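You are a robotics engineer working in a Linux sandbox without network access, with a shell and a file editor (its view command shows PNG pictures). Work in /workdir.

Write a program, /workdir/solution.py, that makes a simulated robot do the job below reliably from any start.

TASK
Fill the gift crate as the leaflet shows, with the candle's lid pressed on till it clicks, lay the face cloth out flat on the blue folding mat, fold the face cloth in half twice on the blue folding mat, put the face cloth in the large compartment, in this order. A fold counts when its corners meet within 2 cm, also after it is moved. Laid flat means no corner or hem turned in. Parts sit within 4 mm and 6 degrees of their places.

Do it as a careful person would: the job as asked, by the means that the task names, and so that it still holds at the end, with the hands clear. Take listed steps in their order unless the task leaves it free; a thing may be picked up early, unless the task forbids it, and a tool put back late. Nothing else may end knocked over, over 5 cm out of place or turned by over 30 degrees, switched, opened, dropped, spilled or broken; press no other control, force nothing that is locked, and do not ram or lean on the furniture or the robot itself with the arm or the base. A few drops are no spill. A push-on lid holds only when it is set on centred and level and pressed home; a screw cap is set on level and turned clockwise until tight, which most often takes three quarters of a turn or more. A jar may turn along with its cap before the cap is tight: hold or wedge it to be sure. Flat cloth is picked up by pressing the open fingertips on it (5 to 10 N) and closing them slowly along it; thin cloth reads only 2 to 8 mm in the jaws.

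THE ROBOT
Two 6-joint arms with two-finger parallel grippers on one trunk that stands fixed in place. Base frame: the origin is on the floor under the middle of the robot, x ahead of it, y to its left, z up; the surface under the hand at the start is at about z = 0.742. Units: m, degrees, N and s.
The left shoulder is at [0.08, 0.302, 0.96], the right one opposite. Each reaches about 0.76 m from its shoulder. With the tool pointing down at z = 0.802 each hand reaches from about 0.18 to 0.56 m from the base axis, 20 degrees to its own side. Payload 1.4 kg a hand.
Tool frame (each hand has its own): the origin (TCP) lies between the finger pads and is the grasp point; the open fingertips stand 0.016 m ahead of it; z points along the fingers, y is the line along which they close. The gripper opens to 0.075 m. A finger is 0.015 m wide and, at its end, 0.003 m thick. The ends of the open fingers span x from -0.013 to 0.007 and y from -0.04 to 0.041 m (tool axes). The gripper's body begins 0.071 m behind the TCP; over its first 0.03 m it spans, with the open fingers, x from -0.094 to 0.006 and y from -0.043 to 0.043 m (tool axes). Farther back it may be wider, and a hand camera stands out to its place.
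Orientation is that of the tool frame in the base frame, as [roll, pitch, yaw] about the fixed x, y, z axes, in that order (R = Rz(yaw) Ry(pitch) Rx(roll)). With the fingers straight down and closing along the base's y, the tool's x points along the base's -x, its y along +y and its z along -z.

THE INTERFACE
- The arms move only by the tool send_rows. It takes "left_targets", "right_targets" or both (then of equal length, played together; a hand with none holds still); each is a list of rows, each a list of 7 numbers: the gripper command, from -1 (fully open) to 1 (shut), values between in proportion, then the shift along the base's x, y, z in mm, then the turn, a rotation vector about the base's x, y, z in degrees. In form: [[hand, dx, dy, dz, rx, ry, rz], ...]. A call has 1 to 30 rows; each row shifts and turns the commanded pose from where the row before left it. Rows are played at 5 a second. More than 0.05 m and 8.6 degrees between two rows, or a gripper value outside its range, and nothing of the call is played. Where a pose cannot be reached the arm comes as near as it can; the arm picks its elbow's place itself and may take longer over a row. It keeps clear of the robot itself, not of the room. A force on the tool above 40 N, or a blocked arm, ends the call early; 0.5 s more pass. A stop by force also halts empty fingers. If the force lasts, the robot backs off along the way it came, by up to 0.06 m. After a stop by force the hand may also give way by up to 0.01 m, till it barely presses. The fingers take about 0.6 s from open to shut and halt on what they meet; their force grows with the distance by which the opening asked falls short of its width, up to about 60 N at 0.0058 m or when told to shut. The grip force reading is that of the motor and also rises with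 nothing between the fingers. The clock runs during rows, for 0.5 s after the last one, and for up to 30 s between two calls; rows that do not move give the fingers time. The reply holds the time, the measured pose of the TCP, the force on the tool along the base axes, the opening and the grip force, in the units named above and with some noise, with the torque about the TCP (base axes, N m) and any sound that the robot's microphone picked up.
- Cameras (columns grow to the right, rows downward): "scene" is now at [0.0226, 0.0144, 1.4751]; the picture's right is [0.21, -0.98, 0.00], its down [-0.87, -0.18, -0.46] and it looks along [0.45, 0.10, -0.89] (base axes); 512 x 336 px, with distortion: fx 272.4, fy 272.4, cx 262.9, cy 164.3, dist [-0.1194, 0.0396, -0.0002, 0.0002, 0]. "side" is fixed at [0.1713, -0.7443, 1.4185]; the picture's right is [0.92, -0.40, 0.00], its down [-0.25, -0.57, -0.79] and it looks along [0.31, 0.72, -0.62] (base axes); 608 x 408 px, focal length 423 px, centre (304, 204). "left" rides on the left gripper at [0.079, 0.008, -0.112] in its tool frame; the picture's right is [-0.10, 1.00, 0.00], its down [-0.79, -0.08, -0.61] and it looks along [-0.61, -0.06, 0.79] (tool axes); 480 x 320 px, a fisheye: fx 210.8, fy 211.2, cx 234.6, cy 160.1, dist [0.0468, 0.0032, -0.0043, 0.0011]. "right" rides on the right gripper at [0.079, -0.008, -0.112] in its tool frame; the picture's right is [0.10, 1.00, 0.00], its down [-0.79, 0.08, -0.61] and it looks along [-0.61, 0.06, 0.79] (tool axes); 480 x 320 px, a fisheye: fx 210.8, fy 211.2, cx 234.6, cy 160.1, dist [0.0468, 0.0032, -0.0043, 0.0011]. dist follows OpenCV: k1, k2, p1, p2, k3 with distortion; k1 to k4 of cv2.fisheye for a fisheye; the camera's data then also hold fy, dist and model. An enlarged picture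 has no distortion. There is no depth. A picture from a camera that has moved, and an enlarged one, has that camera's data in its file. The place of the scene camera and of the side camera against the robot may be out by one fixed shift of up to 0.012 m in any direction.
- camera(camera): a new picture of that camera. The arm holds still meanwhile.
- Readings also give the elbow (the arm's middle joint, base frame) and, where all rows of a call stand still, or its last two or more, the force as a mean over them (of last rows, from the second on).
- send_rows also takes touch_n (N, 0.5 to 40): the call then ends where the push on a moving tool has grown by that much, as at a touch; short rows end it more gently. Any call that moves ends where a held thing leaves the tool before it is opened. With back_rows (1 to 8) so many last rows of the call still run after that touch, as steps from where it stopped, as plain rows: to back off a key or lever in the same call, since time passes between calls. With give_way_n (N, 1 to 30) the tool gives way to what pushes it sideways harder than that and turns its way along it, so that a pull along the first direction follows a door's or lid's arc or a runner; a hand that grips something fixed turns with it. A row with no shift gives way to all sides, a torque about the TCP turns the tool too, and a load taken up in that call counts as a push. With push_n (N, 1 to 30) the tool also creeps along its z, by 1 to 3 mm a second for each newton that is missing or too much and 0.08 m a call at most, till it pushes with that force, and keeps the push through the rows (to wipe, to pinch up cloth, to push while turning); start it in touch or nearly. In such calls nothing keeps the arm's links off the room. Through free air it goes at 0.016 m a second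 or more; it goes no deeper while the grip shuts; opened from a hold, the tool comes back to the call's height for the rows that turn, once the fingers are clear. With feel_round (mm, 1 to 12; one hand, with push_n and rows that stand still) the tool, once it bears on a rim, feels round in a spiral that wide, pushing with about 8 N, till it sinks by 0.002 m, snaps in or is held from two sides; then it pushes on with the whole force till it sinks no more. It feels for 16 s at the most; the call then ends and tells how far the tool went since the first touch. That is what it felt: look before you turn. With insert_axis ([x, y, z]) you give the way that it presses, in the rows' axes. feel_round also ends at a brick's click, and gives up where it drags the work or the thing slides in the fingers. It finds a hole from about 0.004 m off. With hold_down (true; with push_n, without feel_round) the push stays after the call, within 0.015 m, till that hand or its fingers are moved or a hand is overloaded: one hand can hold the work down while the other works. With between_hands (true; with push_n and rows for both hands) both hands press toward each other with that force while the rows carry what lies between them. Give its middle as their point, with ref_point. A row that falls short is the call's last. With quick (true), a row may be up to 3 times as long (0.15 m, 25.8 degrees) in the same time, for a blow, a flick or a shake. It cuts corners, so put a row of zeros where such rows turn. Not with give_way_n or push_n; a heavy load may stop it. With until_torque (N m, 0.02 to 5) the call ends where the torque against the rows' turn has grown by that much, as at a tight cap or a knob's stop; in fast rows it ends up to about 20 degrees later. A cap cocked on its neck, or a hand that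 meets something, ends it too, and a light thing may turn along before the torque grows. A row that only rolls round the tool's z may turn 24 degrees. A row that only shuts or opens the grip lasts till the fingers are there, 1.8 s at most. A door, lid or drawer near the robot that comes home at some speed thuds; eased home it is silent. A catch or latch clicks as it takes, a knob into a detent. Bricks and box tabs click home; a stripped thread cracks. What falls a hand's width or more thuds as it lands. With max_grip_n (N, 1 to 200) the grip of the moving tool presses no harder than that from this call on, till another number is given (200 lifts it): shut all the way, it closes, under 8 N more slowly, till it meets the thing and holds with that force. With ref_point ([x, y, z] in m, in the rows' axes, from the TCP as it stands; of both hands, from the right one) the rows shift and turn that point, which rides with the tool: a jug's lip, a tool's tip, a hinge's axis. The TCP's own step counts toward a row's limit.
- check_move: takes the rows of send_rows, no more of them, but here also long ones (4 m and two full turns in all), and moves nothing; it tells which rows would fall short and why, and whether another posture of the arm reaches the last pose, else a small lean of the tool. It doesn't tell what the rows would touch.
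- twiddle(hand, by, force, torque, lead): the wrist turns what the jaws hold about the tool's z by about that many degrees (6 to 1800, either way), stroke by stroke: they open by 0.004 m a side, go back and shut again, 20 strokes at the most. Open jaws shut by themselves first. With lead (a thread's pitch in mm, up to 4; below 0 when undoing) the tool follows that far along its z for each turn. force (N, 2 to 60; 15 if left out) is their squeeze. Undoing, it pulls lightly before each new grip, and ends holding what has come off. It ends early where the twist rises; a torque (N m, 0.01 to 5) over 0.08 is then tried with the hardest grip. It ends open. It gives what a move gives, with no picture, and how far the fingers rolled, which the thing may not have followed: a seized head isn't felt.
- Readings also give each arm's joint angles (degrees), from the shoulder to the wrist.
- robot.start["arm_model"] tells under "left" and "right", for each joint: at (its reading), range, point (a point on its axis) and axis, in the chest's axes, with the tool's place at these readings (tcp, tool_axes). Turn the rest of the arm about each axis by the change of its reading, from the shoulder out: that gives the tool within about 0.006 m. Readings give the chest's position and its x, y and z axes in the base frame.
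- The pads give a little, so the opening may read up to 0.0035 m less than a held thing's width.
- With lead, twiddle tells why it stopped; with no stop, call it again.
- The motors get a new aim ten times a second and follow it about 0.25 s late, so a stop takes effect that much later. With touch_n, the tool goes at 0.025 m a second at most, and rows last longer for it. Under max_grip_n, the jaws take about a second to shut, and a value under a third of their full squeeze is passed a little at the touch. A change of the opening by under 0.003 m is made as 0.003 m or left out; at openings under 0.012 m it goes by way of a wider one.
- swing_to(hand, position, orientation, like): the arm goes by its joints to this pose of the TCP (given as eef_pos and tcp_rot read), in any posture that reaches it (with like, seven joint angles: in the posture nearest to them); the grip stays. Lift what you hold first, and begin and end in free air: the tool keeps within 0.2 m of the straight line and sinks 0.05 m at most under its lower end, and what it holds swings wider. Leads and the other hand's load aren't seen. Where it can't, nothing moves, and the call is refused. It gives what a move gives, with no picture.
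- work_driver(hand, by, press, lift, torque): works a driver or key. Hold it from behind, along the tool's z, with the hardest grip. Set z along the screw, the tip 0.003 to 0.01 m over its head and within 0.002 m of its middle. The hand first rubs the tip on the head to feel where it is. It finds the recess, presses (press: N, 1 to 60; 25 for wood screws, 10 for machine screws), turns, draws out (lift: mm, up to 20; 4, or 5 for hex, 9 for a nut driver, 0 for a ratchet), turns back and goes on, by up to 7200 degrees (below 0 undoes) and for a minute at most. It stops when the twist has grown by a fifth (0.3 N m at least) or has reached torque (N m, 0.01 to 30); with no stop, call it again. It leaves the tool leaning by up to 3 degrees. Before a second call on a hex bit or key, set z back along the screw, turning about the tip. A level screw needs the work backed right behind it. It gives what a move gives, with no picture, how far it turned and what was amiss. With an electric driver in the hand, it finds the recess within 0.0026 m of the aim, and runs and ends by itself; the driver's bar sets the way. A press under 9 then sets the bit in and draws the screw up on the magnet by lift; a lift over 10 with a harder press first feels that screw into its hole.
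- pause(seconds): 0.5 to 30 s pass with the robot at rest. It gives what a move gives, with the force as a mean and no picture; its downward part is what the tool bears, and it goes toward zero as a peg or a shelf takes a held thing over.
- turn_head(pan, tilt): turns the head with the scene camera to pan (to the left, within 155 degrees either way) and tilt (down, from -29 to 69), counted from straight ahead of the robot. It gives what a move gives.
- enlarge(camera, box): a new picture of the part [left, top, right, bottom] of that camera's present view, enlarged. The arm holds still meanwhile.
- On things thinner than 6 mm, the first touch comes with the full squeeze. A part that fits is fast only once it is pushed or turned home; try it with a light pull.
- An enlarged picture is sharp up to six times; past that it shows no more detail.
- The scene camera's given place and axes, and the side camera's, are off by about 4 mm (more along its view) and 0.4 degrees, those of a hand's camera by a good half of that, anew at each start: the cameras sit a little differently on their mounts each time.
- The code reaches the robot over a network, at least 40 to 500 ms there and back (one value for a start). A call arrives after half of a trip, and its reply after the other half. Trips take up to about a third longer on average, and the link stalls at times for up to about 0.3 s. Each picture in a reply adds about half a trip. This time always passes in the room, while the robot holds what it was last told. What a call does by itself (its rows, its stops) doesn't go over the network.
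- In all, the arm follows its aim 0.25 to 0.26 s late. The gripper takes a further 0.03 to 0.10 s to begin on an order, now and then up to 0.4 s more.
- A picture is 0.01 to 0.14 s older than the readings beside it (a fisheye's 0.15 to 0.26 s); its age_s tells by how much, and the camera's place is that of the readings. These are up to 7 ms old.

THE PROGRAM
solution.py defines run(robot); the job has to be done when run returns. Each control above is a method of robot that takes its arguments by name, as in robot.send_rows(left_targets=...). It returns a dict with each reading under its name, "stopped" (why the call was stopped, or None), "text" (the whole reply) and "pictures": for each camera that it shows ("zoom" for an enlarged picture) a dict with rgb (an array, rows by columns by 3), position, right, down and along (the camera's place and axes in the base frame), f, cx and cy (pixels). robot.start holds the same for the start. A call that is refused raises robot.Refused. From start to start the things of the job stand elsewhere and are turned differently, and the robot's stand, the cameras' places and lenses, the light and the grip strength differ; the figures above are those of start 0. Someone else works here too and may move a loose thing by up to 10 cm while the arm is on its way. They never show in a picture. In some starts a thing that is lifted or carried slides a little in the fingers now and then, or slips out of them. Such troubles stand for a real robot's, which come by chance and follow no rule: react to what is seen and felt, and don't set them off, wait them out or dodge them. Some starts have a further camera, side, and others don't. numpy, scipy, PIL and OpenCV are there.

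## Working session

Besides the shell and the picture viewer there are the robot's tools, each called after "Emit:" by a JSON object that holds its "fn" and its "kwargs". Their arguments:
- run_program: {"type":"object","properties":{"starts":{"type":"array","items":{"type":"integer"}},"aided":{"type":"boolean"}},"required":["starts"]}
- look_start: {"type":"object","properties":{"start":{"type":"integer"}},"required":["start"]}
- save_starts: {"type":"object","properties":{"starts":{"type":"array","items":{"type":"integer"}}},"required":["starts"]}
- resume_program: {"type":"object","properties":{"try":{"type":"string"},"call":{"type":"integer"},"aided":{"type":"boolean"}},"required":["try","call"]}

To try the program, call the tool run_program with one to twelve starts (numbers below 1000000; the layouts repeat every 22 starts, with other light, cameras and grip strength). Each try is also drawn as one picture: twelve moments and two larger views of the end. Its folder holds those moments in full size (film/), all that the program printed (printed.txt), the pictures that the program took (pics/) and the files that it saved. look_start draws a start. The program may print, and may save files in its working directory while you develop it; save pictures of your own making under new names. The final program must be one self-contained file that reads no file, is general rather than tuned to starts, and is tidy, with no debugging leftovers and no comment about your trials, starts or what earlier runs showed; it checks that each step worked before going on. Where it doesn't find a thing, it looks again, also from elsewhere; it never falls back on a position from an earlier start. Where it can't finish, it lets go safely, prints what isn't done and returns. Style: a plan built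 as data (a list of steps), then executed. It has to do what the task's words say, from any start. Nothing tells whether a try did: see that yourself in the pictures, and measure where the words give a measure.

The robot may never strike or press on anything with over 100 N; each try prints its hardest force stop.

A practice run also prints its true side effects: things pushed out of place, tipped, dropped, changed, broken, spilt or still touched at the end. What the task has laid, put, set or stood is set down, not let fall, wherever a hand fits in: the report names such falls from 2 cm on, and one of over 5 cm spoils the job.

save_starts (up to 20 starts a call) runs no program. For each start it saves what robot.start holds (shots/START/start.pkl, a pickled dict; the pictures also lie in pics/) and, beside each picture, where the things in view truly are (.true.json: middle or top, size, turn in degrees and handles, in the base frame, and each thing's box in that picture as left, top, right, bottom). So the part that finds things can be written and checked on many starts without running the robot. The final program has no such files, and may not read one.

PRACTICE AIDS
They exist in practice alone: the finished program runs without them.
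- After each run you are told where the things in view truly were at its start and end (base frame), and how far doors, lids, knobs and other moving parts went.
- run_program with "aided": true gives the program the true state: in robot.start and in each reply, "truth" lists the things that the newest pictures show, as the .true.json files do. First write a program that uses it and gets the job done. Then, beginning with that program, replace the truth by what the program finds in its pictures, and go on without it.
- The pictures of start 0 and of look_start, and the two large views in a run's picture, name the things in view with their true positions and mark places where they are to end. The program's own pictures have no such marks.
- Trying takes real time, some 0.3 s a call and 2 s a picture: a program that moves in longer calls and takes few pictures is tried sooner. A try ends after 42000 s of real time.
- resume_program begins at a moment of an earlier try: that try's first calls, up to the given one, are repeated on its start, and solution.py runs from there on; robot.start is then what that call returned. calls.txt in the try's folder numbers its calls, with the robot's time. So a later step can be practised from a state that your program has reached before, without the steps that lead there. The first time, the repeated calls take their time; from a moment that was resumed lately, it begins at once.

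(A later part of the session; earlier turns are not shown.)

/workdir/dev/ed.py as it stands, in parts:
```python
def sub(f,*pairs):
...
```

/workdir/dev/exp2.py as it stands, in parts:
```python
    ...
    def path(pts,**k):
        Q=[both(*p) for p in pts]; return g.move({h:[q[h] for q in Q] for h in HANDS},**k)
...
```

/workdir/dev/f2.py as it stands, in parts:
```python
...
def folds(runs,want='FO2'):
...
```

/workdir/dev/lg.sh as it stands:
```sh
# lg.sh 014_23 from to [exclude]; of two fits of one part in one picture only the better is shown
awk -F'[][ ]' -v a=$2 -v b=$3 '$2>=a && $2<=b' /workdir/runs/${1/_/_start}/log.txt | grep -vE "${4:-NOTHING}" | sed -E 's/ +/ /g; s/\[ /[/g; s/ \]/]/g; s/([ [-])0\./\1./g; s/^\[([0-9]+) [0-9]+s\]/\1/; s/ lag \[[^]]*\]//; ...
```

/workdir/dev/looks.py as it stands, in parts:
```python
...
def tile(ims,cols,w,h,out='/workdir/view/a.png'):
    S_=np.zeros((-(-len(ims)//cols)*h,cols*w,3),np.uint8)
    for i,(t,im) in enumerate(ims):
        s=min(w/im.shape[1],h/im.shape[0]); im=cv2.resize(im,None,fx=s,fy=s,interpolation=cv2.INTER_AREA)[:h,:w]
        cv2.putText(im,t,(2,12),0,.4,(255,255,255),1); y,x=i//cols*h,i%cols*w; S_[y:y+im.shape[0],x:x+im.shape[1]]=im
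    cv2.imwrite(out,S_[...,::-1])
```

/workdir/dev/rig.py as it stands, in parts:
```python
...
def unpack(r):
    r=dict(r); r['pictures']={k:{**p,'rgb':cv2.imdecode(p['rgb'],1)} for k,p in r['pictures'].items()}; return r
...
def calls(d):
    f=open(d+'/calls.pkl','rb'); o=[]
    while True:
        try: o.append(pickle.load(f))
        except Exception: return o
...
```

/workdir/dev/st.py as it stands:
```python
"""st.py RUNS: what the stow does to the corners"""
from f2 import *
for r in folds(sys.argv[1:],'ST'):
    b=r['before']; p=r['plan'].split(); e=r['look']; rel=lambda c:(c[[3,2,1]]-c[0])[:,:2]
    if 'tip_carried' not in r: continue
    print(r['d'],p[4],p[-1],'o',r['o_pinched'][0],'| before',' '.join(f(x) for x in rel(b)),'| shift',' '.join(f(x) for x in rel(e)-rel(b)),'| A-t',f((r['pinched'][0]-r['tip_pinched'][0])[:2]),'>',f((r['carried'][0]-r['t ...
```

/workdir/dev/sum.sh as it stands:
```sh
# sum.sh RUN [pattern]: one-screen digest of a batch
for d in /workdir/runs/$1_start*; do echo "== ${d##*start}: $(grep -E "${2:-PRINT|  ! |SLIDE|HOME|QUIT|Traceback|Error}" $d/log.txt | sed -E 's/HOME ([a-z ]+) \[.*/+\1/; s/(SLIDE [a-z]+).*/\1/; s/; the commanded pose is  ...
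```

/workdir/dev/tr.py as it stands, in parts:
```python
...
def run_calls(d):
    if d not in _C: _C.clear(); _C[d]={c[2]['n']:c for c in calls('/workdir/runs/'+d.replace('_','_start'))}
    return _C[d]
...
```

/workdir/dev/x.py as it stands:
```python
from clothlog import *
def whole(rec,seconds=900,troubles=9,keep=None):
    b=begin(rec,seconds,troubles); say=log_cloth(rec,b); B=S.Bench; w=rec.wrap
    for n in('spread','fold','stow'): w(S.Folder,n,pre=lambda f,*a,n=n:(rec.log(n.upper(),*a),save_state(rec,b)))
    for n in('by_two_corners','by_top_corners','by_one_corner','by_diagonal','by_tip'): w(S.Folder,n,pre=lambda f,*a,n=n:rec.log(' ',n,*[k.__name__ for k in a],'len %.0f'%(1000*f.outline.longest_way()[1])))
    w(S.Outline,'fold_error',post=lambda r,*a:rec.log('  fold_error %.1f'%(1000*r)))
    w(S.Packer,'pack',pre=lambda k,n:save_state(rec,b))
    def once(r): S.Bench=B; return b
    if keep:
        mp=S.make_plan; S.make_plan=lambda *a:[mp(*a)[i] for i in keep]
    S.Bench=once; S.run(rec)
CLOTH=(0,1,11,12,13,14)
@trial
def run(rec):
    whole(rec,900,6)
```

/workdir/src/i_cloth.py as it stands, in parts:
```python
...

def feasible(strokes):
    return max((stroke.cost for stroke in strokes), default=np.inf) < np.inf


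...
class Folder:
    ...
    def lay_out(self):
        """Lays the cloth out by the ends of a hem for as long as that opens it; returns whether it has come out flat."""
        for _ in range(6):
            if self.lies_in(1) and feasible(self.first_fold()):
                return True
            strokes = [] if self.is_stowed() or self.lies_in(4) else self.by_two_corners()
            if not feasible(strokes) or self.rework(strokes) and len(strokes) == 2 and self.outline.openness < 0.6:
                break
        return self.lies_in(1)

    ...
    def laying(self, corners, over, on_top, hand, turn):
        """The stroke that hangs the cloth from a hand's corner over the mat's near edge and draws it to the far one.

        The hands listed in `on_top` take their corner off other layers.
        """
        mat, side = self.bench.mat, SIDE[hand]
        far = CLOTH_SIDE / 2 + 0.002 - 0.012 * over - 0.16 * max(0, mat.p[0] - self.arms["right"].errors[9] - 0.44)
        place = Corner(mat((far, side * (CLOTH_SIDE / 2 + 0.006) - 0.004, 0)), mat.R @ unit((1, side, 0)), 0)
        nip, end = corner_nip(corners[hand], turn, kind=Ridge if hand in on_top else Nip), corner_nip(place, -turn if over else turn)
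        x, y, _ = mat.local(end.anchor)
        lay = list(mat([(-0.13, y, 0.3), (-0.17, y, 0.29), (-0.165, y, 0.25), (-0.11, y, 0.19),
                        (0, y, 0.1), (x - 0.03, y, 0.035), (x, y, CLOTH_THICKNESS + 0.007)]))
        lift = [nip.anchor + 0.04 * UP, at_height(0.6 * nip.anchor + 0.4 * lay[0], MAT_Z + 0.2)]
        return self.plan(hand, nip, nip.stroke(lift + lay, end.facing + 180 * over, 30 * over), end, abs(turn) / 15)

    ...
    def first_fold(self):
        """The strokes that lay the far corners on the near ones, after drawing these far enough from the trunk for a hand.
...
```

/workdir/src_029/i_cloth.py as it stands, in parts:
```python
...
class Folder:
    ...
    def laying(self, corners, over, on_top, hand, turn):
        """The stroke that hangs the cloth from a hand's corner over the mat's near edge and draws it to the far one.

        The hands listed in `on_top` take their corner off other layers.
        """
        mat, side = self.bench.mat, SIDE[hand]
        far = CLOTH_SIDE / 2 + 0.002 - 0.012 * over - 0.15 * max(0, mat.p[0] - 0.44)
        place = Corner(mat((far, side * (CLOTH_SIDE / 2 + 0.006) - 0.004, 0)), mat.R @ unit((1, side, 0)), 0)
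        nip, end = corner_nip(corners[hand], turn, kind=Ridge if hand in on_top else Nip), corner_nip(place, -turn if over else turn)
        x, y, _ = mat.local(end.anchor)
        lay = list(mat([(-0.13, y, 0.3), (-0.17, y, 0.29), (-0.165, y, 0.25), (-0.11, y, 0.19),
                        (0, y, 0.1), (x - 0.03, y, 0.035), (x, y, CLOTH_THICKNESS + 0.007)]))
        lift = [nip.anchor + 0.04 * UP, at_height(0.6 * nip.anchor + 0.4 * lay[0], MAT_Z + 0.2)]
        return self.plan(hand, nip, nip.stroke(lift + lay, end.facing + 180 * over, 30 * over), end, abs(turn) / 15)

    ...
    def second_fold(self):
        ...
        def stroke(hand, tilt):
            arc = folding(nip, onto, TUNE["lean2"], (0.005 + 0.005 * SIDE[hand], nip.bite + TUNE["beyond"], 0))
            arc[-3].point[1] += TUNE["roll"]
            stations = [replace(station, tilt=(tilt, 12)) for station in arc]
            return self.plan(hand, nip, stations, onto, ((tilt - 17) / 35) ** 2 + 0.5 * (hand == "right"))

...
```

```bash
cd /workdir/dev; python - <<'E'
from ed import sub
sub('src/i_cloth.py','feasible(self.first_fold(), 5 + 2 * tried)','feasible(self.first_fold())','for tried in range(6):','for _ in range(6):',
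'def feasible(strokes, limit=np.inf):','def feasible(strokes):','default=np.inf) < limit','default=np.inf) < np.inf',
'0.15 * max(0, mat.p[0] - 0.44)','0.16 * max(0, mat.p[0] - self.arms["right"].errors[9] - 0.44)',
'TUNE = dict(beyond=0.006, ridge2=0.04)\n','','TUNE["beyond"]','0.006')
sub('dev/x.py',('VAR=','def whole'),'',('@trial',None),'''@trial
def run(rec):
    whole(rec,900,6)
''')
from rig import *
for d,ns in(('346',range(81,86)),('330',range(46,53))):
    print([(c[2]['n'],c[2].get('left_opening'),c[2].get('right_opening')) for c in calls('/workdir/runs/029_start'+d) if c[2]['n'] in ns and 'left_opening' in c[2]])
E
grep -n TUNE ../src/*.py; (timeout 500 python mock.py -15 2>&1 | grep -v HIT | sort -u | cut -c1-170 | tail -30)
```

```text
[(81, 0.046, 0.0342), (82, 0.046, 0.034), (83, 0.046, 0.0342), (84, 0.046, 0.034), (85, 0.046, 0.0342)]
[(46, 0.0374, 0.075), (48, 0.0373, 0.075), (49, 0.0, 0.075), (50, 0.0378, 0.075), (51, 0.0379, 0.075), (52, 0.0379, 0.075)]
10 clock 301 cpu 14.6
11 clock 262 cpu 11.1
12 clock 285 cpu 12.1
13 [1 2]  SLIDE crate right [-107.1    0.2   30. ] [ 0.25 -0.06 -0.97] [-38.  -12.4   0. ] to [ 0.492 -0.386  0.74 ] 4
13 [123 272]  SLIDE lid right [13.8  2.8 13. ] [ 0.78  0.26 -0.57] [ -0. -60.   0.] to [ 0.719 -0.137  0.74 ] -7
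13 [16 33]  SLIDE insert right [64.4  2.6 20. ] [ 0.74 -0.2  -0.64] [-97.1 -70.5   0. ] to [ 0.686 -0.526  0.74 ] -159
13 clock 333 cpu 14.4
14 clock 278 cpu 12.0
15 clock 266 cpu 10.7
16 [11 23]  SLIDE insert right [-76.6  -6.   20. ] [ 0.81 -0.31 -0.5 ] [-97.1 -70.5   0. ] to [ 0.646 -0.554  0.74 ] 73
16 clock 324 cpu 13.8
17 clock 281 cpu 11.6
18 clock 267 cpu 11.7
19 [120 258]  SLIDE lid left [ 4.1 -5.2 13. ] [ 0.86 -0.07 -0.5 ] [-60.   0.   0.] to [0.723 0.232 0.74 ] 122
19 clock 324 cpu 13.4
2 [11 25]  SLIDE insert right [-34.3   3.5  20. ] [ 0.76  0.09 -0.64] [ -37.1 -114.1    0. ] to [ 0.73  -0.343  0.74 ] -15
2 clock 309 cpu 12.1
20 clock 284 cpu 12.1
21 [11 22]  SLIDE insert right [28.  6. 20.] [ 0.83 -0.14 -0.54] [-97.1 -70.5   0. ] to [ 0.662 -0.467  0.74 ] -88
21 clock 300 cpu 13.6
3 clock 281 cpu 10.8
4 clock 291 cpu 11.4
5 clock 254 cpu 10.6
6 [11 24]  SLIDE insert right [19.6  0.2 20. ] [ 0.79  0.1  -0.61] [ -37.1 -114.1    0. ] to [ 0.728 -0.319  0.74 ] -161
6 clock 307 cpu 12.0
7 [11 23]  SLIDE insert right [74.3  3.9 20. ] [ 0.87 -0.24 -0.42] [-70.5 -97.1   0. ] to [ 0.674 -0.525  0.74 ] -75
7 clock 305 cpu 14.2
8 clock 278 cpu 12.0
9 [11 24]  SLIDE insert right [66.2  2.  20. ] [ 0.63 -0.11 -0.77] [-114.1  -37.1    0. ] to [ 0.634 -0.42   0.74 ] -158
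9 clock 302 cpu 14.2
```

```bash
cd /workdir/dev; cp -r ../src ../src_030
python - <<'E'
from rig import *
print([(c[2]['n'],c[2].get('right_opening'),c[2].get('right_mean force',[0,0,0])[2]) for c in calls('/workdir/runs/029_start346') if 79<=c[2]['n']<89 and 'left_opening' in c[2]])
E
```

```text
[(79, 0.0342, 0), (81, 0.0342, 3.66), (82, 0.034, 13.37), (83, 0.0342, -1.7), (84, 0.034, 19.71), (85, 0.0342, -1.66), (86, 0.0023, 0), (87, 0.0333, 0), (88, 0.0333, 0)]
```

Emit:
{"fn": "run_program", "kwargs": {"starts": [352,354,355,356,357,358,361,363,365,366,371,372], "aided": true}}

```text
start 352: the program ran to its end; ended at 549 s after 369 calls; force stops 0; side effects: none; picture: runs/030_start352/film.png
truly, at the start (base frame, m): crate divider middle [0.47, -0.42, 0.771], turned -6.0 degrees; cork insert middle [0.565, -0.241, 0.753], turned -93.0 degrees; shower gel bottle middle [0.505, 0.464, 0.781], turned 76.0 degrees; lotion bottle middle [0.594, 0.139, 0.781], turned 96.0 degrees; lip balm stick middle [0.532, 0.416, 0.774], turned -127.0 degrees; bath salts jar middle [0.447, 0.369, 0.771], turned -123.0 degrees; travel candle middle [0.525, 0.34, 0.762], turned -117.0 degrees; candle lid middle [0.573, 0.076, 0.746], turned -23.0 degrees; face cloth middle [0.268, 0.43, 0.761], its own corners [[0.309, 0.496, 0.746], [0.219, 0.451, 0.743], [0.213, 0.299, 0.743], [0.375, 0.462, 0.745]], 34% lying open; blue folding mat top [0.38, 0.065, 0.742], turned -90.0 degrees; large compartment top [0.345, -0.23, 0.745], turned -90.0 degrees; gift crate middle [0.38, -0.23, 0.763], turned -90.0 degrees
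truly, at the end (base frame, m): crate divider middle [0.446, -0.232, 0.772], turned 90.0 degrees; cork insert middle [0.485, -0.231, 0.759], turned -90.0 degrees; shower gel bottle middle [0.486, -0.157, 0.799], turned -14.0 degrees; lotion bottle middle [0.486, -0.192, 0.799], turned 45.0 degrees; lip balm stick middle [0.486, -0.223, 0.792], turned 123.0 degrees; bath salts jar middle [0.486, -0.255, 0.789], turned -163.0 degrees; travel candle middle [0.486, -0.3, 0.78], turned -146.0 degrees; candle lid middle [0.486, -0.3, 0.801], turned -14.0 degrees; face cloth middle [0.345, -0.242, 0.758], its own corners [[0.273, -0.205, 0.749], [0.29, -0.161, 0.749], [0.29, -0.16, 0.755], [0.287, -0.175, 0.764]], 28% lying open; blue folding mat top [0.38, 0.065, 0.742], turned -90.0 degrees; large compartment top [0.345, -0.231, 0.745], turned -90.0 degrees; divider holder middle [0.47, -0.42, 0.748], turned -5.0 degrees; gift crate middle [0.38, -0.231, 0.763], turned -90.0 degrees

start 354: the program ran to its end; ended at 407 s after 250 calls; force stops 0; side effects: none; picture: runs/030_start354/film.png
truly, at the start (base frame, m): crate divider middle [0.449, -0.425, 0.771], turned 16.0 degrees; cork insert middle [0.763, -0.239, 0.753], turned -32.0 degrees; shower gel bottle middle [0.683, 0.18, 0.781], turned -94.0 degrees; lotion bottle middle [0.539, 0.352, 0.781], turned -173.0 degrees; lip balm stick middle [0.556, 0.415, 0.774], turned 67.0 degrees; bath salts jar middle [0.701, 0.359, 0.771], turned -90.0 degrees; travel candle middle [0.635, 0.474, 0.762], turned -21.0 degrees; candle lid middle [0.501, 0.478, 0.746], turned -23.0 degrees; face cloth middle [0.382, 0.375, 0.761], its own corners [[0.411, 0.445, 0.748], [0.327, 0.389,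 0.743], [0.354, 0.234, 0.745], [0.475, 0.428, 0.744]], 33% lying open; blue folding mat top [0.48, 0.065, 0.742], turned -90.0 degrees; large compartment top [0.445, -0.23, 0.745], turned -90.0 degrees; gift crate middle [0.48, -0.23, 0.763], turned -90.0 degrees
truly, at the end (base frame, m): crate divider middle [0.546, -0.231, 0.772], turned 90.0 degrees; cork insert middle [0.585, -0.232, 0.759], turned -90.0 degrees; shower gel bottle middle [0.586, -0.157, 0.799], turned -163.0 degrees; lotion bottle middle [0.586, -0.193, 0.799], turned 79.0 degrees; lip balm stick middle [0.586, -0.223, 0.792], turned -4.0 degrees; bath salts jar middle [0.624, 0.141, 0.759], turned -25.0 degrees; travel candle middle [0.586, -0.3, 0.784], turned -134.0 degrees; candle lid middle [0.501, 0.478, 0.746], turned -23.0 degrees; face cloth middle [0.382, 0.375, 0.761], its own corners [[0.411, 0.445, 0.748], [0.327, 0.389, 0.743], [0.354, 0.234, 0.745], [0.475, 0.428, 0.744]], 33% lying open; blue folding mat top [0.48, 0.065, 0.742], turned -90.0 degrees; large compartment top [0.445, -0.231, 0.745], turned -90.0 degrees; divider holder middle [0.449, -0.427, 0.748], turned 16.0 degrees; gift crate middle [0.48, -0.231, 0.763], turned -90.0 degrees

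start 355: the program ran to its end; ended at 555 s after 349 calls; force stops 0; side effects: none; picture: runs/030_start355/film.png
truly, at the start (base frame, m): crate divider middle [0.36, -0.335, 0.771], turned 7.0 degrees; cork insert middle [0.632, -0.236, 0.753], turned -86.0 degrees; shower gel bottle middle [0.53, 0.546, 0.781], turned -115.0 degrees; lotion bottle middle [0.652, 0.186, 0.781], turned -167.0 degrees; lip balm stick middle [0.662, 0.047, 0.774], turned 157.0 degrees; bath salts jar middle [0.465, 0.551, 0.771], turned 179.0 degrees; travel candle middle [0.49, 0.371, 0.762], turned -37.0 degrees; candle lid middle [0.644, 0.48, 0.746], turned -135.0 degrees; face cloth middle [0.331, 0.354, 0.763], its own corners [[0.355, 0.427, 0.743], [0.283, 0.362, 0.743], [0.308, 0.214, 0.745], [0.428, 0.409, 0.745]], 33% lying open; blue folding mat top [0.43, 0.115, 0.742], turned -90.0 degrees; large compartment top [0.395, -0.18, 0.745], turned -90.0 degrees; divider holder middle [0.36, -0.335, 0.748], turned 7.0 degrees; gift crate middle [0.43, -0.18, 0.763], turned -90.0 degrees
truly, at the end (base frame, m): crate divider middle [0.496, -0.182, 0.772], turned 90.0 degrees; cork insert middle [0.535, -0.181, 0.759], turned -90.0 degrees; shower gel bottle middle [0.536, -0.107, 0.799], turned 156.0 degrees; lotion bottle middle [0.536, -0.141, 0.799], turned 133.0 degrees; lip balm stick middle [0.536, -0.172, 0.792], turned 95.0 degrees; bath salts jar middle [0.536, -0.205, 0.789], turned 109.0 degrees; travel candle middle [0.536, -0.249, 0.78], turned -136.0 degrees; candle lid middle [0.536, -0.249, 0.801], turned 171.0 degrees; face cloth middle [0.386, -0.191, 0.759], its own corners [[0.344, -0.113, 0.752], [0.35, -0.111, 0.771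], [0.36, -0.1, 0.762], [0.354, -0.104, 0.758]], 26% lying open; blue folding mat top [0.43, 0.115, 0.742], turned -90.0 degrees; large compartment top [0.395, -0.181, 0.745], turned -90.0 degrees; divider holder middle [0.36, -0.335, 0.748], turned 8.0 degrees; gift crate middle [0.43, -0.181, 0.763], turned -90.0 degrees

start 356: the program ran to its end; ended at 544 s after 357 calls; force stops 0; side effects: none; picture: runs/030_start356/film.png
truly, at the start (base frame, m): crate divider middle [0.415, -0.34, 0.771], turned 13.0 degrees; cork insert middle [0.642, -0.291, 0.753], turned 92.0 degrees; shower gel bottle middle [0.642, 0.187, 0.781], turned -109.0 degrees; lotion bottle middle [0.687, 0.447, 0.781], turned 56.0 degrees; lip balm stick middle [0.506, 0.582, 0.774], turned 130.0 degrees; bath salts jar middle [0.635, 0.273, 0.771], turned 27.0 degrees; travel candle middle [0.491, 0.372, 0.762], turned 54.0 degrees; candle lid middle [0.652, 0.387, 0.746], turned 9.0 degrees; face cloth middle [0.321, 0.353, 0.763], its own corners [[0.355, 0.423, 0.743], [0.277, 0.366, 0.743], [0.286, 0.217, 0.745], [0.427, 0.383, 0.745]], 32% lying open; blue folding mat top [0.43, 0.115, 0.742], turned -90.0 degrees; large compartment top [0.395, -0.18, 0.745], turned -90.0 degrees; gift crate middle [0.43, -0.18, 0.763], turned -90.0 degrees; divider holder middle [0.415, -0.34, 0.748], turned 13.0 degrees
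truly, at the end (base frame, m): crate divider middle [0.496, -0.182, 0.772], turned 90.0 degrees; cork insert middle [0.535, -0.18, 0.759], turned -90.0 degrees; shower gel bottle middle [0.536, -0.106, 0.799], turned -178.0 degrees; lotion bottle middle [0.536, -0.141, 0.799], turned -25.0 degrees; lip balm stick middle [0.536, -0.172, 0.792], turned 20.0 degrees; bath salts jar middle [0.536, -0.205, 0.789], turned -14.0 degrees; travel candle middle [0.536, -0.248, 0.78], turned -15.0 degrees; candle lid middle [0.536, -0.248, 0.801], turned -32.0 degrees; face cloth middle [0.388, -0.185, 0.758], its own corners [[0.339, -0.114, 0.749], [0.338, -0.112, 0.77], [0.345, -0.099, 0.762], [0.344, -0.102, 0.753]], 27% lying open; blue folding mat top [0.43, 0.115, 0.742], turned -90.0 degrees; large compartment top [0.396, -0.181, 0.745], turned -90.0 degrees; divider holder middle [0.415, -0.34, 0.748], turned 14.0 degrees; gift crate middle [0.431, -0.181, 0.763], turned -90.0 degrees

start 357: the program ran to its end; ended at 586 s after 344 calls; force stops 0; side effects: none; picture: runs/030_start357/film.png
truly, at the start (base frame, m): crate divider middle [0.431, -0.557, 0.771], turned 18.0 degrees; cork insert middle [0.651, -0.485, 0.753], turned 31.0 degrees; shower gel bottle middle [0.52, 0.181, 0.781], turned -59.0 degrees; lotion bottle middle [0.526, 0.246, 0.781], turned 22.0 degrees; lip balm stick middle [0.532, 0.124, 0.774], turned 76.0 degrees; bath salts jar middle [0.586, 0.14, 0.771], turned -144.0 degrees; travel candle middle [0.46, 0.131, 0.762], turned -120.0 degrees; candle lid middle [0.451, 0.233, 0.746], turned -2.0 degrees; face cloth middle [0.263, 0.195, 0.761], its own corners [[0.291, 0.268, 0.747], [0.21, 0.211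, 0.743], [0.222, 0.062, 0.745], [0.36, 0.241, 0.745]], 33% lying open; blue folding mat top [0.38, -0.085, 0.742], turned -90.0 degrees; large compartment top [0.345, -0.38, 0.745], turned -90.0 degrees; gift crate middle [0.38, -0.38, 0.763], turned -90.0 degrees; leaflet middle [0.732, -0.106, 0.873], turned -89.0 degrees
truly, at the end (base frame, m): crate divider middle [0.446, -0.378, 0.772], turned -90.0 degrees; cork insert middle [0.485, -0.379, 0.759], turned -90.0 degrees; shower gel bottle middle [0.486, -0.305, 0.799], turned -128.0 degrees; lotion bottle middle [0.486, -0.34, 0.799], turned -46.0 degrees; lip balm stick middle [0.486, -0.369, 0.792], turned 27.0 degrees; bath salts jar middle [0.486, -0.403, 0.789], turned -164.0 degrees; travel candle middle [0.486, -0.447, 0.78], turned 170.0 degrees; candle lid middle [0.486, -0.447, 0.801], turned -141.0 degrees; face cloth middle [0.339, -0.378, 0.758], its own corners [[0.267, -0.317, 0.749], [0.278, -0.319, 0.77], [0.281, -0.307, 0.761], [0.279, -0.308, 0.755]], 27% lying open; blue folding mat top [0.38, -0.085, 0.742], turned -90.0 degrees; large compartment top [0.345, -0.379, 0.745], turned -90.0 degrees; gift crate middle [0.38, -0.379, 0.763], turned -90.0 degrees; divider holder middle [0.432, -0.557, 0.748], turned 18.0 degrees; yellow ribbon spool middle [0.286, 0.845, 0.77], turned -90.0 degrees; purple ribbon spool middle [0.338, 0.845, 0.77], turned -90.0 degrees; red ribbon spool middle [0.39, 0.845, 0.77], turned -90.0 degrees

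start 358: the program ran to its end; ended at 902 s after 533 calls; force stops 0; side effects: none; picture: runs/030_start358/film.png
truly, at the start (base frame, m): crate divider middle [0.491, -0.414, 0.771], turned -17.0 degrees; cork insert middle [0.766, -0.209, 0.753], turned -171.0 degrees; shower gel bottle middle [0.643, 0.303, 0.781], turned -177.0 degrees; lotion bottle middle [0.716, 0.438, 0.781], turned -16.0 degrees; lip balm stick middle [0.533, 0.373, 0.774], turned -174.0 degrees; bath salts jar middle [0.697, 0.184, 0.771], turned -45.0 degrees; travel candle middle [0.556, 0.29, 0.762], turned -104.0 degrees; candle lid middle [0.702, 0.284, 0.746], turned -54.0 degrees; face cloth middle [0.365, 0.35, 0.763], its own corners [[0.411, 0.401, 0.743], [0.32, 0.369, 0.743], [0.309, 0.222, 0.743], [0.469, 0.378, 0.744]], 31% lying open; blue folding mat top [0.48, 0.065, 0.742], turned -90.0 degrees; large compartment top [0.445, -0.23, 0.745], turned -90.0 degrees; gift crate middle [0.48, -0.23, 0.763], turned -90.0 degrees
truly, at the end (base frame, m): crate divider middle [0.55, -0.229, 0.772], turned 90.0 degrees; cork insert middle [0.589, -0.23, 0.759], turned -90.0 degrees; shower gel bottle middle [0.59, -0.155, 0.799], turned 94.0 degrees; lotion bottle middle [0.59, -0.191, 0.799], turned -117.0 degrees; lip balm stick middle [0.59, -0.222, 0.792], turned 96.0 degrees; bath salts jar middle [0.589, -0.255, 0.789], turned -126.0 degrees; travel candle middle [0.589, -0.298, 0.78], turned 168.0 degrees; candle lid middle [0.589, -0.298, 0.801], turned -94.0 degrees; face cloth middle [0.464, 0.065, 0.745], its own corners [[0.601, 0.198, 0.747], [0.597, -0.074, 0.747], [0.326, -0.072, 0.748], [0.33, 0.207, 0.745]], 100% lying open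; blue folding mat top [0.48, 0.065, 0.742], turned -90.0 degrees; large compartment top [0.449, -0.229, 0.745], turned -90.0 degrees; gift crate middle [0.484, -0.229, 0.763], turned -90.0 degrees; leaflet middle [0.854, 0.068, 0.873], turned -87.0 degrees; divider holder middle [0.491, -0.414, 0.748], turned -17.0 degrees

start 361: the program ran to its end; ended at 584 s after 372 calls; force stops 1, the hardest at 43 N; side effects: none; picture: runs/030_start361/film.png
truly, at the start (base frame, m): crate divider middle [0.441, -0.428, 0.771], turned 5.0 degrees; cork insert middle [0.747, -0.381, 0.753], turned -156.0 degrees; shower gel bottle middle [0.566, 0.204, 0.781], turned -168.0 degrees; lotion bottle middle [0.656, 0.24, 0.781], turned 2.0 degrees; lip balm stick middle [0.513, 0.265, 0.774], turned 69.0 degrees; bath salts jar middle [0.589, 0.319, 0.771], turned -40.0 degrees; travel candle middle [0.424, 0.47, 0.762], turned 136.0 degrees; candle lid middle [0.688, 0.123, 0.746], turned -75.0 degrees; face cloth middle [0.386, 0.272, 0.761], its own corners [[0.414, 0.344, 0.748], [0.332, 0.286, 0.743], [0.359, 0.132, 0.745], [0.481, 0.324, 0.745]], 34% lying open; blue folding mat top [0.48, 0.015, 0.742], turned -90.0 degrees; large compartment top [0.445, -0.28, 0.745], turned -90.0 degrees; gift crate middle [0.48, -0.28, 0.763], turned -90.0 degrees
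truly, at the end (base frame, m): crate divider middle [0.546, -0.282, 0.772], turned 90.0 degrees; cork insert middle [0.585, -0.281, 0.759], turned -90.0 degrees; shower gel bottle middle [0.586, -0.206, 0.799], turned 132.0 degrees; lotion bottle middle [0.586, -0.241, 0.799], turned -70.0 degrees; lip balm stick middle [0.586, -0.272, 0.792], turned -12.0 degrees; bath salts jar middle [0.586, -0.306, 0.789], turned -107.0 degrees; travel candle middle [0.586, -0.349, 0.78], turned 36.0 degrees; candle lid middle [0.586, -0.349, 0.801], turned -85.0 degrees; face cloth middle [0.438, -0.277, 0.758], its own corners [[0.387, -0.205, 0.749], [0.395, -0.201, 0.773], [0.395, -0.198, 0.759], [0.39, -0.196, 0.751]], 26% lying open; blue folding mat top [0.48, 0.015, 0.742], turned -90.0 degrees; large compartment top [0.445, -0.281, 0.745], turned -90.0 degrees; divider holder middle [0.441, -0.43, 0.748], turned 5.0 degrees; gift crate middle [0.48, -0.281, 0.763], turned -90.0 degrees

start 363: the program ran to its end; ended at 567 s after 385 calls; force stops 0; side effects: none; picture: runs/030_start363/film.png
truly, at the start (base frame, m): crate divider middle [0.389, -0.351, 0.771], turned -16.0 degrees; cork insert middle [0.607, -0.3, 0.753], turned -108.0 degrees; shower gel bottle middle [0.416, 0.379, 0.781], turned -177.0 degrees; lotion bottle middle [0.516, 0.439, 0.781], turned -166.0 degrees; lip balm stick middle [0.634, 0.148, 0.774], turned 74.0 degrees; bath salts jar middle [0.549, 0.366, 0.771], turned 94.0 degrees; travel candle middle [0.607, 0.088, 0.762], turned -170.0 degrees; candle lid middle [0.392, 0.579, 0.746], turned -100.0 degrees; face cloth middle [0.287, 0.366, 0.76], its own corners [[0.31, 0.438, 0.744], [0.231, 0.379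, 0.743], [0.264, 0.222, 0.745], [0.383, 0.428, 0.744]], 35% lying open; blue folding mat top [0.38, 0.115, 0.742], turned -90.0 degrees; large compartment top [0.345, -0.18, 0.745], turned -90.0 degrees; divider holder middle [0.389, -0.351, 0.748], turned -16.0 degrees; gift crate middle [0.38, -0.18, 0.763], turned -90.0 degrees
truly, at the end (base frame, m): crate divider middle [0.447, -0.182, 0.772], turned 90.0 degrees; cork insert middle [0.486, -0.181, 0.759], turned -90.0 degrees; shower gel bottle middle [0.487, -0.107, 0.799], turned 94.0 degrees; lotion bottle middle [0.487, -0.142, 0.799], turned 102.0 degrees; lip balm stick middle [0.487, -0.173, 0.792], turned 13.0 degrees; bath salts jar middle [0.487, -0.206, 0.789], turned -75.0 degrees; travel candle middle [0.487, -0.25, 0.78], turned 168.0 degrees; candle lid middle [0.487, -0.25, 0.801], turned -168.0 degrees; face cloth middle [0.332, -0.195, 0.76], its own corners [[0.3, -0.114, 0.749], [0.295, -0.108, 0.767], [0.31, -0.103, 0.763], [0.307, -0.108, 0.758]], 26% lying open; blue folding mat top [0.38, 0.115, 0.742], turned -90.0 degrees; large compartment top [0.346, -0.182, 0.745], turned -90.0 degrees; divider holder middle [0.389, -0.35, 0.748], turned -16.0 degrees; gift crate middle [0.381, -0.182, 0.763], turned -90.0 degrees

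start 365: the program ran to its end; ended at 722 s after 455 calls; force stops 0; side effects: none; picture: runs/030_start365/film.png
truly, at the start (base frame, m): crate divider middle [0.524, -0.565, 0.771], turned -5.0 degrees; cork insert middle [0.786, -0.465, 0.753], turned -167.0 degrees; shower gel bottle middle [0.522, 0.387, 0.781], turned -131.0 degrees; lotion bottle middle [0.713, 0.278, 0.781], turned 52.0 degrees; lip balm stick middle [0.703, 0.21, 0.774], turned 68.0 degrees; bath salts jar middle [0.656, 0.131, 0.771], turned -142.0 degrees; travel candle middle [0.592, 0.277, 0.762], turned -68.0 degrees; candle lid middle [0.719, -0.077, 0.746], turned -7.0 degrees; face cloth middle [0.48, 0.156, 0.761], its own corners [[0.507, 0.229, 0.747], [0.427, 0.169, 0.743], [0.452, 0.016, 0.745], [0.577, 0.206, 0.747]], 34% lying open; blue folding mat top [0.53, -0.085, 0.742], turned -90.0 degrees; large compartment top [0.495, -0.38, 0.745], turned -90.0 degrees; gift crate middle [0.53, -0.38, 0.763], turned -90.0 degrees
truly, at the end (base frame, m): crate divider middle [0.56, -0.394, 0.772], turned -91.0 degrees; cork insert middle [0.599, -0.393, 0.759], turned -91.0 degrees; shower gel bottle middle [0.602, -0.318, 0.799], turned 129.0 degrees; lotion bottle middle [0.601, -0.354, 0.799], turned -20.0 degrees; lip balm stick middle [0.6, -0.384, 0.792], turned -12.0 degrees; bath salts jar middle [0.6, -0.417, 0.789], turned 177.0 degrees; travel candle middle [0.598, -0.462, 0.78], turned -154.0 degrees; candle lid middle [0.598, -0.462, 0.801], turned -58.0 degrees; face cloth middle [0.516, -0.081, 0.745], its own corners [[0.384, 0.063, 0.745], [0.379, -0.214, 0.746], [0.655, -0.212, 0.752], [0.653, 0.05, 0.756]], 100% lying open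; blue folding mat top [0.53, -0.085, 0.742], turned -90.0 degrees; large compartment top [0.46, -0.391, 0.745], turned -91.0 degrees; gift crate middle [0.495, -0.392, 0.763], turned -91.0 degrees; leaflet middle [0.862, -0.043, 0.873], turned -87.0 degrees; divider holder middle [0.524, -0.567, 0.748], turned -5.0 degrees

start 366: the program ran to its end; ended at 529 s after 347 calls; force stops 0; side effects: none; picture: runs/030_start366/film.png
truly, at the start (base frame, m): crate divider middle [0.392, -0.524, 0.771], turned 2.0 degrees; cork insert middle [0.672, -0.359, 0.753], turned -127.0 degrees; shower gel bottle middle [0.507, 0.294, 0.781], turned 132.0 degrees; lotion bottle middle [0.398, 0.392, 0.781], turned 53.0 degrees; lip balm stick middle [0.633, 0.007, 0.774], turned 132.0 degrees; bath salts jar middle [0.485, 0.393, 0.771], turned 82.0 degrees; travel candle middle [0.631, 0.369, 0.762], turned -114.0 degrees; candle lid middle [0.639, 0.213, 0.746], turned 31.0 degrees; face cloth middle [0.338, 0.249, 0.76], its own corners [[0.361, 0.32, 0.743], [0.282, 0.263, 0.743], [0.314, 0.106, 0.745], [0.436, 0.311, 0.744]], 36% lying open; blue folding mat top [0.43, -0.035, 0.742], turned -90.0 degrees; large compartment top [0.395, -0.33, 0.745], turned -90.0 degrees; gift crate middle [0.43, -0.33, 0.763], turned -90.0 degrees
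truly, at the end (base frame, m): crate divider middle [0.495, -0.329, 0.772], turned -90.0 degrees; cork insert middle [0.535, -0.328, 0.759], turned -90.0 degrees; shower gel bottle middle [0.536, -0.253, 0.799], turned 43.0 degrees; lotion bottle middle [0.536, -0.289, 0.799], turned -57.0 degrees; lip balm stick middle [0.536, -0.319, 0.792], turned 72.0 degrees; bath salts jar middle [0.536, -0.352, 0.789], turned 23.0 degrees; travel candle middle [0.536, -0.396, 0.78], turned 136.0 degrees; candle lid middle [0.536, -0.396, 0.801], turned -99.0 degrees; face cloth middle [0.386, -0.331, 0.758], its own corners [[0.32, -0.264, 0.749], [0.327, -0.274, 0.77], [0.328, -0.259, 0.76], [0.324, -0.261, 0.754]], 26% lying open; blue folding mat top [0.43, -0.035, 0.742], turned -90.0 degrees; large compartment top [0.395, -0.33, 0.745], turned -90.0 degrees; divider holder middle [0.392, -0.525, 0.748], turned 3.0 degrees; gift crate middle [0.43, -0.33, 0.763], turned -90.0 degrees

start 371: the program ran to its end; ended at 656 s after 425 calls; force stops 0; side effects: none; picture: runs/030_start371/film.png
truly, at the start (base frame, m): crate divider middle [0.456, -0.486, 0.771], turned -16.0 degrees; cork insert middle [0.679, -0.195, 0.753], turned 92.0 degrees; shower gel bottle middle [0.435, 0.373, 0.781], turned 166.0 degrees; lotion bottle middle [0.525, 0.217, 0.781], turned -53.0 degrees; lip balm stick middle [0.693, 0.071, 0.774], turned 62.0 degrees; bath salts jar middle [0.588, 0.201, 0.771], turned 71.0 degrees; travel candle middle [0.684, 0.227, 0.762], turned 90.0 degrees; candle lid middle [0.783, 0.232, 0.746], turned 122.0 degrees; face cloth middle [0.372, 0.24, 0.761], its own corners [[0.408, 0.311, 0.743], [0.322, 0.257, 0.743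], [0.328, 0.104, 0.745], [0.475, 0.279, 0.745]], 34% lying open; blue folding mat top [0.48, -0.035, 0.742], turned -90.0 degrees; large compartment top [0.445, -0.33, 0.745], turned -90.0 degrees; gift crate middle [0.48, -0.33, 0.763], turned -90.0 degrees
truly, at the end (base frame, m): crate divider middle [0.545, -0.329, 0.772], turned -90.0 degrees; cork insert middle [0.585, -0.328, 0.759], turned -90.0 degrees; shower gel bottle middle [0.586, -0.253, 0.799], turned 66.0 degrees; lotion bottle middle [0.586, -0.288, 0.799], turned -133.0 degrees; lip balm stick middle [0.586, -0.32, 0.792], turned 0.0 degrees; bath salts jar middle [0.586, -0.352, 0.789], turned -9.0 degrees; travel candle middle [0.586, -0.396, 0.78], turned 0.0 degrees; candle lid middle [0.586, -0.396, 0.801], turned 100.0 degrees; face cloth middle [0.435, -0.333, 0.759], its own corners [[0.389, -0.263, 0.749], [0.382, -0.262, 0.771], [0.382, -0.259, 0.761], [0.393, -0.25, 0.751]], 26% lying open; blue folding mat top [0.48, -0.035, 0.742], turned -90.0 degrees; large compartment top [0.445, -0.33, 0.745], turned -90.0 degrees; divider holder middle [0.456, -0.487, 0.748], turned -15.0 degrees; gift crate middle [0.48, -0.33, 0.763], turned -90.0 degrees

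start 372: the program ran to its end; ended at 534 s after 361 calls; force stops 0; side effects: none; picture: runs/030_start372/film.png
truly, at the start (base frame, m): crate divider middle [0.392, -0.374, 0.771], turned -21.0 degrees; cork insert middle [0.617, -0.142, 0.753], turned -93.0 degrees; shower gel bottle middle [0.521, 0.357, 0.781], turned -173.0 degrees; lotion bottle middle [0.573, 0.482, 0.781], turned 116.0 degrees; lip balm stick middle [0.754, 0.431, 0.774], turned 150.0 degrees; bath salts jar middle [0.48, 0.448, 0.771], turned 104.0 degrees; travel candle middle [0.619, 0.313, 0.762], turned 176.0 degrees; candle lid middle [0.606, 0.416, 0.746], turned -136.0 degrees; face cloth middle [0.343, 0.455, 0.762], its own corners [[0.386, 0.506, 0.743], [0.294, 0.478, 0.743], [0.286, 0.324, 0.743], [0.449, 0.489, 0.744]], 33% lying open; blue folding mat top [0.43, 0.115, 0.742], turned -90.0 degrees; large compartment top [0.395, -0.18, 0.745], turned -90.0 degrees; gift crate middle [0.43, -0.18, 0.763], turned -90.0 degrees; divider holder middle [0.392, -0.374, 0.748], turned -21.0 degrees
truly, at the end (base frame, m): crate divider middle [0.496, -0.182, 0.772], turned 90.0 degrees; cork insert middle [0.536, -0.182, 0.759], turned -90.0 degrees; shower gel bottle middle [0.537, -0.108, 0.799], turned 96.0 degrees; lotion bottle middle [0.537, -0.144, 0.799], turned 26.0 degrees; lip balm stick middle [0.536, -0.175, 0.792], turned 59.0 degrees; bath salts jar middle [0.537, -0.206, 0.789], turned 44.0 degrees; travel candle middle [0.536, -0.251, 0.78], turned 126.0 degrees; candle lid middle [0.536, -0.251, 0.801], turned -178.0 degrees; face cloth middle [0.386, -0.184, 0.758], its own corners [[0.342, -0.104, 0.749], [0.346, -0.108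, 0.77], [0.353, -0.098, 0.759], [0.352, -0.099, 0.752]], 27% lying open; blue folding mat top [0.43, 0.115, 0.742], turned -90.0 degrees; large compartment top [0.396, -0.181, 0.745], turned -90.0 degrees; divider holder middle [0.392, -0.373, 0.748], turned -21.0 degrees; gift crate middle [0.431, -0.181, 0.763], turned -90.0 degrees
```

```bash
cd /workdir/dev; python cq.py 030; bash sum.sh 030 | cut -c1-220
```

```text
352 | two.l#264 0.56 | two.l#283 0.85 | two#307 1.0 | FO1#333 D(-4,1) C(-3,6) e5.9 | FO2.l#351 D(-4,0) C(2,3) B(4,-11) =14 e10.1 | ST#369 D(17,44) C(17,45) B(14,30) =48 e20.6 !All steps are done.
354 !the lotion is no longer wh !the held thing left the to !there is no way to take th !there is no way to take th !there is no way to take th !there is no way to take th !there is no way to take th
355 | two.l#264 0.5 | two#288 1.0 | FO1#313 D(5,0) C(-1,7) e10.0 | FO2.l#332 D(5,0) C(10,6) B(9,-6) =12 e13.8 | ST#349 D(10,9) C(16,13) B(6,2) =20 e12.1 !All steps are done.
356 | two#296 0.99 | FO1#321 D(4,1) C(-5,5) e7.3 | FO2.l#339 D(2,0) C(6,4) B(8,-7) =11 e11.2 | ST#357 D(5,12) C(6,15) B(-1,2) =16 e9.7 !All steps are done.
357 | two#279 0.98 | FO1#305 D(6,2) C(-4,8) e10.1 | FO2.r#327 D(6,2) C(2,6) B(10,-3) =12 e8.3 | ST#344 D(12,9) C(14,10) B(11,-2) =17 e18.5 !All steps are done.
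358 | two#347 0.99 | two#370 1.0 | FO1#395 D(-15,-3) C(-13,17) e13.1 | FO2.l#413 D(-15,-2) C(-3,7) B(13,-3) =28 e31.9 | FO2.l#428 D(-15,-3) C(-36,-273) B(-11,-277) =277 e14.3 !there is no way to take th | SP#432 0.52 !out of reach | top#452 0.52 | top#477 0.58 | two#499 0.62 | two#519 0.63
361 !the insert is no longer wh !the bath salts is no longe | two#310 0.99 | FO1#335 D(-3,-1) C(-6,8) e8.5 | FO2.l#356 D(-4,1) C(0,5) B(2,1) =6 e13.2 | ST#372 D(3,9) C(8,7) B(8,4) =10 e13.4 !All steps are done.
363 !the held thing left the to !the held thing left the to | two#321 1.0 | FO1#347 D(5,-6) C(-1,9) e12.6 | FO2.l#365 D(1,-1) C(7,2) B(2,-8) =11 e8.2 | ST#385 D(7,6) C(10,11) B(-5,6) =15 e5.7 !All steps are done.
365 !the lid has shifted too fa !the lid has shifted too fa !the lid has shifted too fa !the lid has shifted too fa !the lid has shifted too fa !the lid has shifted too fa | two#439 1.0 !the held thing left the to
366 | two#287 1.0 | FO1#312 D(-2,2) C(-11,8) e10.8 | FO2.l#330 D(-1,0) C(0,7) B(4,-8) =15 e11.5 | ST#347 D(4,3) C(8,5) B(7,-10) =15 e22.0 !All steps are done.
371 | two#360 1.0 | FO1#388 D(3,6) C(-5,12) e10.7 | FO2.l#407 D(4,7) C(-3,1) B(-3,-2) =11 e4.0 | ST#425 D(4,13) C(-7,4) B(-7,1) =16 e12.9 !All steps are done.
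372 | two.l#271 0.52 | two#293 1.0 | FO1#320 D(3,0) C(-4,10) e9.0 | FO2.l#340 D(3,1) C(5,3) B(6,-6) =9 e12.7 | ST#361 D(10,5) C(11,6) B(4,-4) =12 e12.3 !All steps are done.
== 352: [47 59s] +divider [74 94s] +insert [104 141s] +lip balm [131 185s] +lotion [162 232s] +shower gel [189 276s] +candle [218 322s] +bath salts [236 356s] ! None ['heard: snap'] [242 360s] +lid [369 548s] PRINT All s
== 354: [44 60s] +divider [44 60s] SLIDE insert [91 147s] +insert [121 198s] +lip balm [132 225s] PRINT lotion: the lotion is no longer where it was [161 265s] +lotion [190 317s] +shower gel [221 370s] +candle [226 384s]
== 355: [44 58s] +divider [67 91s] +insert [97 140s] +lip balm [124 187s] +lotion [153 237s] +shower gel [184 289s] +candle [211 337s] +bath salts [238 390s] ! None ['heard: snap'] [244 395s] +lid [349 554s] PRINT All st
== 356: [44 54s] +divider [89 125s] +insert [119 169s] +lip balm [146 215s] +lotion [173 259s] +shower gel [208 314s] +candle [237 359s] +bath salts [264 409s] ! None ['heard: snap'] [270 414s] +lid [357 544s] PRINT All 
== 357: [64 86s] +divider [93 143s] +insert [114 179s] +lip balm [141 231s] +lotion [168 282s] +shower gel [188 319s] +candle [217 372s] +bath salts [246 428s] ! None ['heard: snap'] [252 433s] +lid [344 584s] PRINT All 
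== 358: [77 97s] +divider [77 97s] SLIDE insert [125 181s] +insert [157 235s] +lip balm [184 287s] +lotion [215 341s] +shower gel [246 396s] +candle [283 464s] +bath salts [314 526s] ! None ['heard: snap'] [320 531s] +li
== 361: [50 61s] +divider [80 110s] +insert [110 157s] +lip balm [137 205s] +lotion [152 235s] PRINT shower gel: the insert is no longer where it was [184 283s] +shower gel [211 330s] +candle [213 336s] PRINT bath salts:
== 363: [44 52s] +divider [49 63s] ! stopped in row 4 (right hand): the held thing left the tool [] [49 63s] PRINT insert: a hand was stopped on its way: stopped in row 4 (right hand): the held thing left the tool [77 97
== 365: [23 24s] SLIDE crate [64 96s] +divider [64 96s] SLIDE insert [107 165s] +insert [137 212s] +lip balm [165 261s] +lotion [192 307s] +shower gel [221 354s] +candle [248 399s] +bath salts [248 399s] SLIDE lid [260 4
== 366: [47 57s] +divider [73 100s] +insert [103 147s] +lip balm [130 194s] +lotion [157 239s] +shower gel [194 298s] +candle [223 345s] +bath salts [254 397s] ! None ['heard: snap'] [260 402s] +lid [347 528s] PRINT All 
== 371: [44 54s] +divider [81 119s] +insert [115 167s] +lip balm [142 212s] +lotion [169 256s] +shower gel [196 302s] +candle [223 346s] +bath salts [223 346s] SLIDE lid [237 367s] SLIDE lid [250 387s] SLIDE lid [263 407
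== 372: [47 56s] +divider [74 92s] +insert [107 142s] +lip balm [134 187s] +lotion [161 232s] +shower gel [188 277s] +candle [215 321s] +bath salts [242 370s] ! None ['heard: snap'] [248 375s] +lid [361 533s] PRINT All s
```

```bash
cd /workdir/dev
python st.py 030; bash lg.sh 030_352 351 364 'crate|CHECK'; cat > /tmp/q.py <<'E'
import sys; sys.path.insert(0,'/workdir/dev')
from looks import *
from f2 import folds
ims=[]
for r in folds(['030','029'],'ST'):
    if r['d'][4:] in('352','355','356','363','366','351'):
        C=run_calls(r['d']); n=r['n']['pinched']; m=max(i for i in range(n) if C[i][0]=='enlarge' and C[i][1]['camera']=='scene')
        ims.append([(r['d'][4:]+':%d'%k,np.ascontiguousarray(list(unpack(C[k][2])['pictures'].values())[0]['rgb'])) for k in(m,n)])
tile([i[0] for i in ims]+[i[1] for i in ims],6,260,260)
E
python /tmp/q.py
```

```text
030_352 143/-13/32 139/0/10 o 7.7 | before -4,0    2,3     4,-11   | shift 21,44   15,42   10,41   | A-t -2,8    > -44,-9 
030_355 148/-13/32 134/0/25 o 7.6 | before 5,0     10,6    9,-6    | shift 5,9     6,7     -3,8    | A-t 2,6     > 2,7    
030_356 154/-13/32 134/0/25 o 7.8 | before 2,0     6,4     8,-7    | shift 3,12    0,11    -9,9    | A-t 2,8     > 4,8    
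030_357 145/-13/10 132/0/10 o 8.7 | before 6,2     2,6     10,-3   | shift 6,7     12,4    1,1     | A-t -3,-5   > -8,1   
030_361 140/-13/25 133/0/17 o 9.0 | before -4,1    0,5     2,1     | shift 7,8     8,2     6,3     | A-t 4,8     > 3,10   
030_363 141/-13/40 139/0/17 o 7.2 | before 1,-1    7,2     2,-8    | shift 6,7     3,9     -7,14   | A-t -1,8    > -15,31 
030_366 141/-13/17 132/0/17 o 8.7 | before -1,0    0,7     4,-8    | shift 5,3     8,-2    3,-2    | A-t -3,-3   > -6,1   
030_371 140/-13/25 131/-8/17 o 8.5 | before 4,7     -3,1    -3,-2   | shift 0,6     -4,3    -4,3    | A-t -4,-1   > -4,1   
030_372 149/-13/32 134/0/25 o 9.0 | before 3,1     5,3     6,-6    | shift 7,4     6,3     -2,2    | A-t 1,9     > 3,11   
351 CLOTH look [[-56, 128, 3], [-60, 128, 9], [-54, 131, 15], [-52, 117, 21]] top 50 open .27
351 quad [[-59, 129], [-58, -11], [80, -6], [89, 126]] area .27 corners [(90, 126, .0), (-59, 129, .5), (-58, -11, .5), (80, -6, 2
351 fold_error 10.1
351 STOW
351 PERFORM r .5 [-22, 92] 143/-13/32 > [-67, -258, 24] 139/0/10
352 travel r [.329 .174 .833] m 30.8 o .067
353 shift [3, 16]
357 pinched r o 7.7 F [-1  2] tip [-33, 107, 19]
358 CLOTH pinched [[-35, 115, 12], [-32, 113, 17], [-30, 118, 24], [-41, 107, 47]] top 47 open .25
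360 carried r o 7.4 F [-1 -1 1] tip [-65, -262, 28]
361 CLOTH carried [[-109, -271, 9], [-59, -254, 31], [-55, -248, 37], [-56, -254, 62]] top 62 open .26
363 released r o 45.9 F [- -1 -1] tip [-67, -258, 78]
364 CLOTH released [[-107, -270, 7], [-90, -226, 7], [-90, -225, 13], [-93, -240, 22]] top 40 open .28
```

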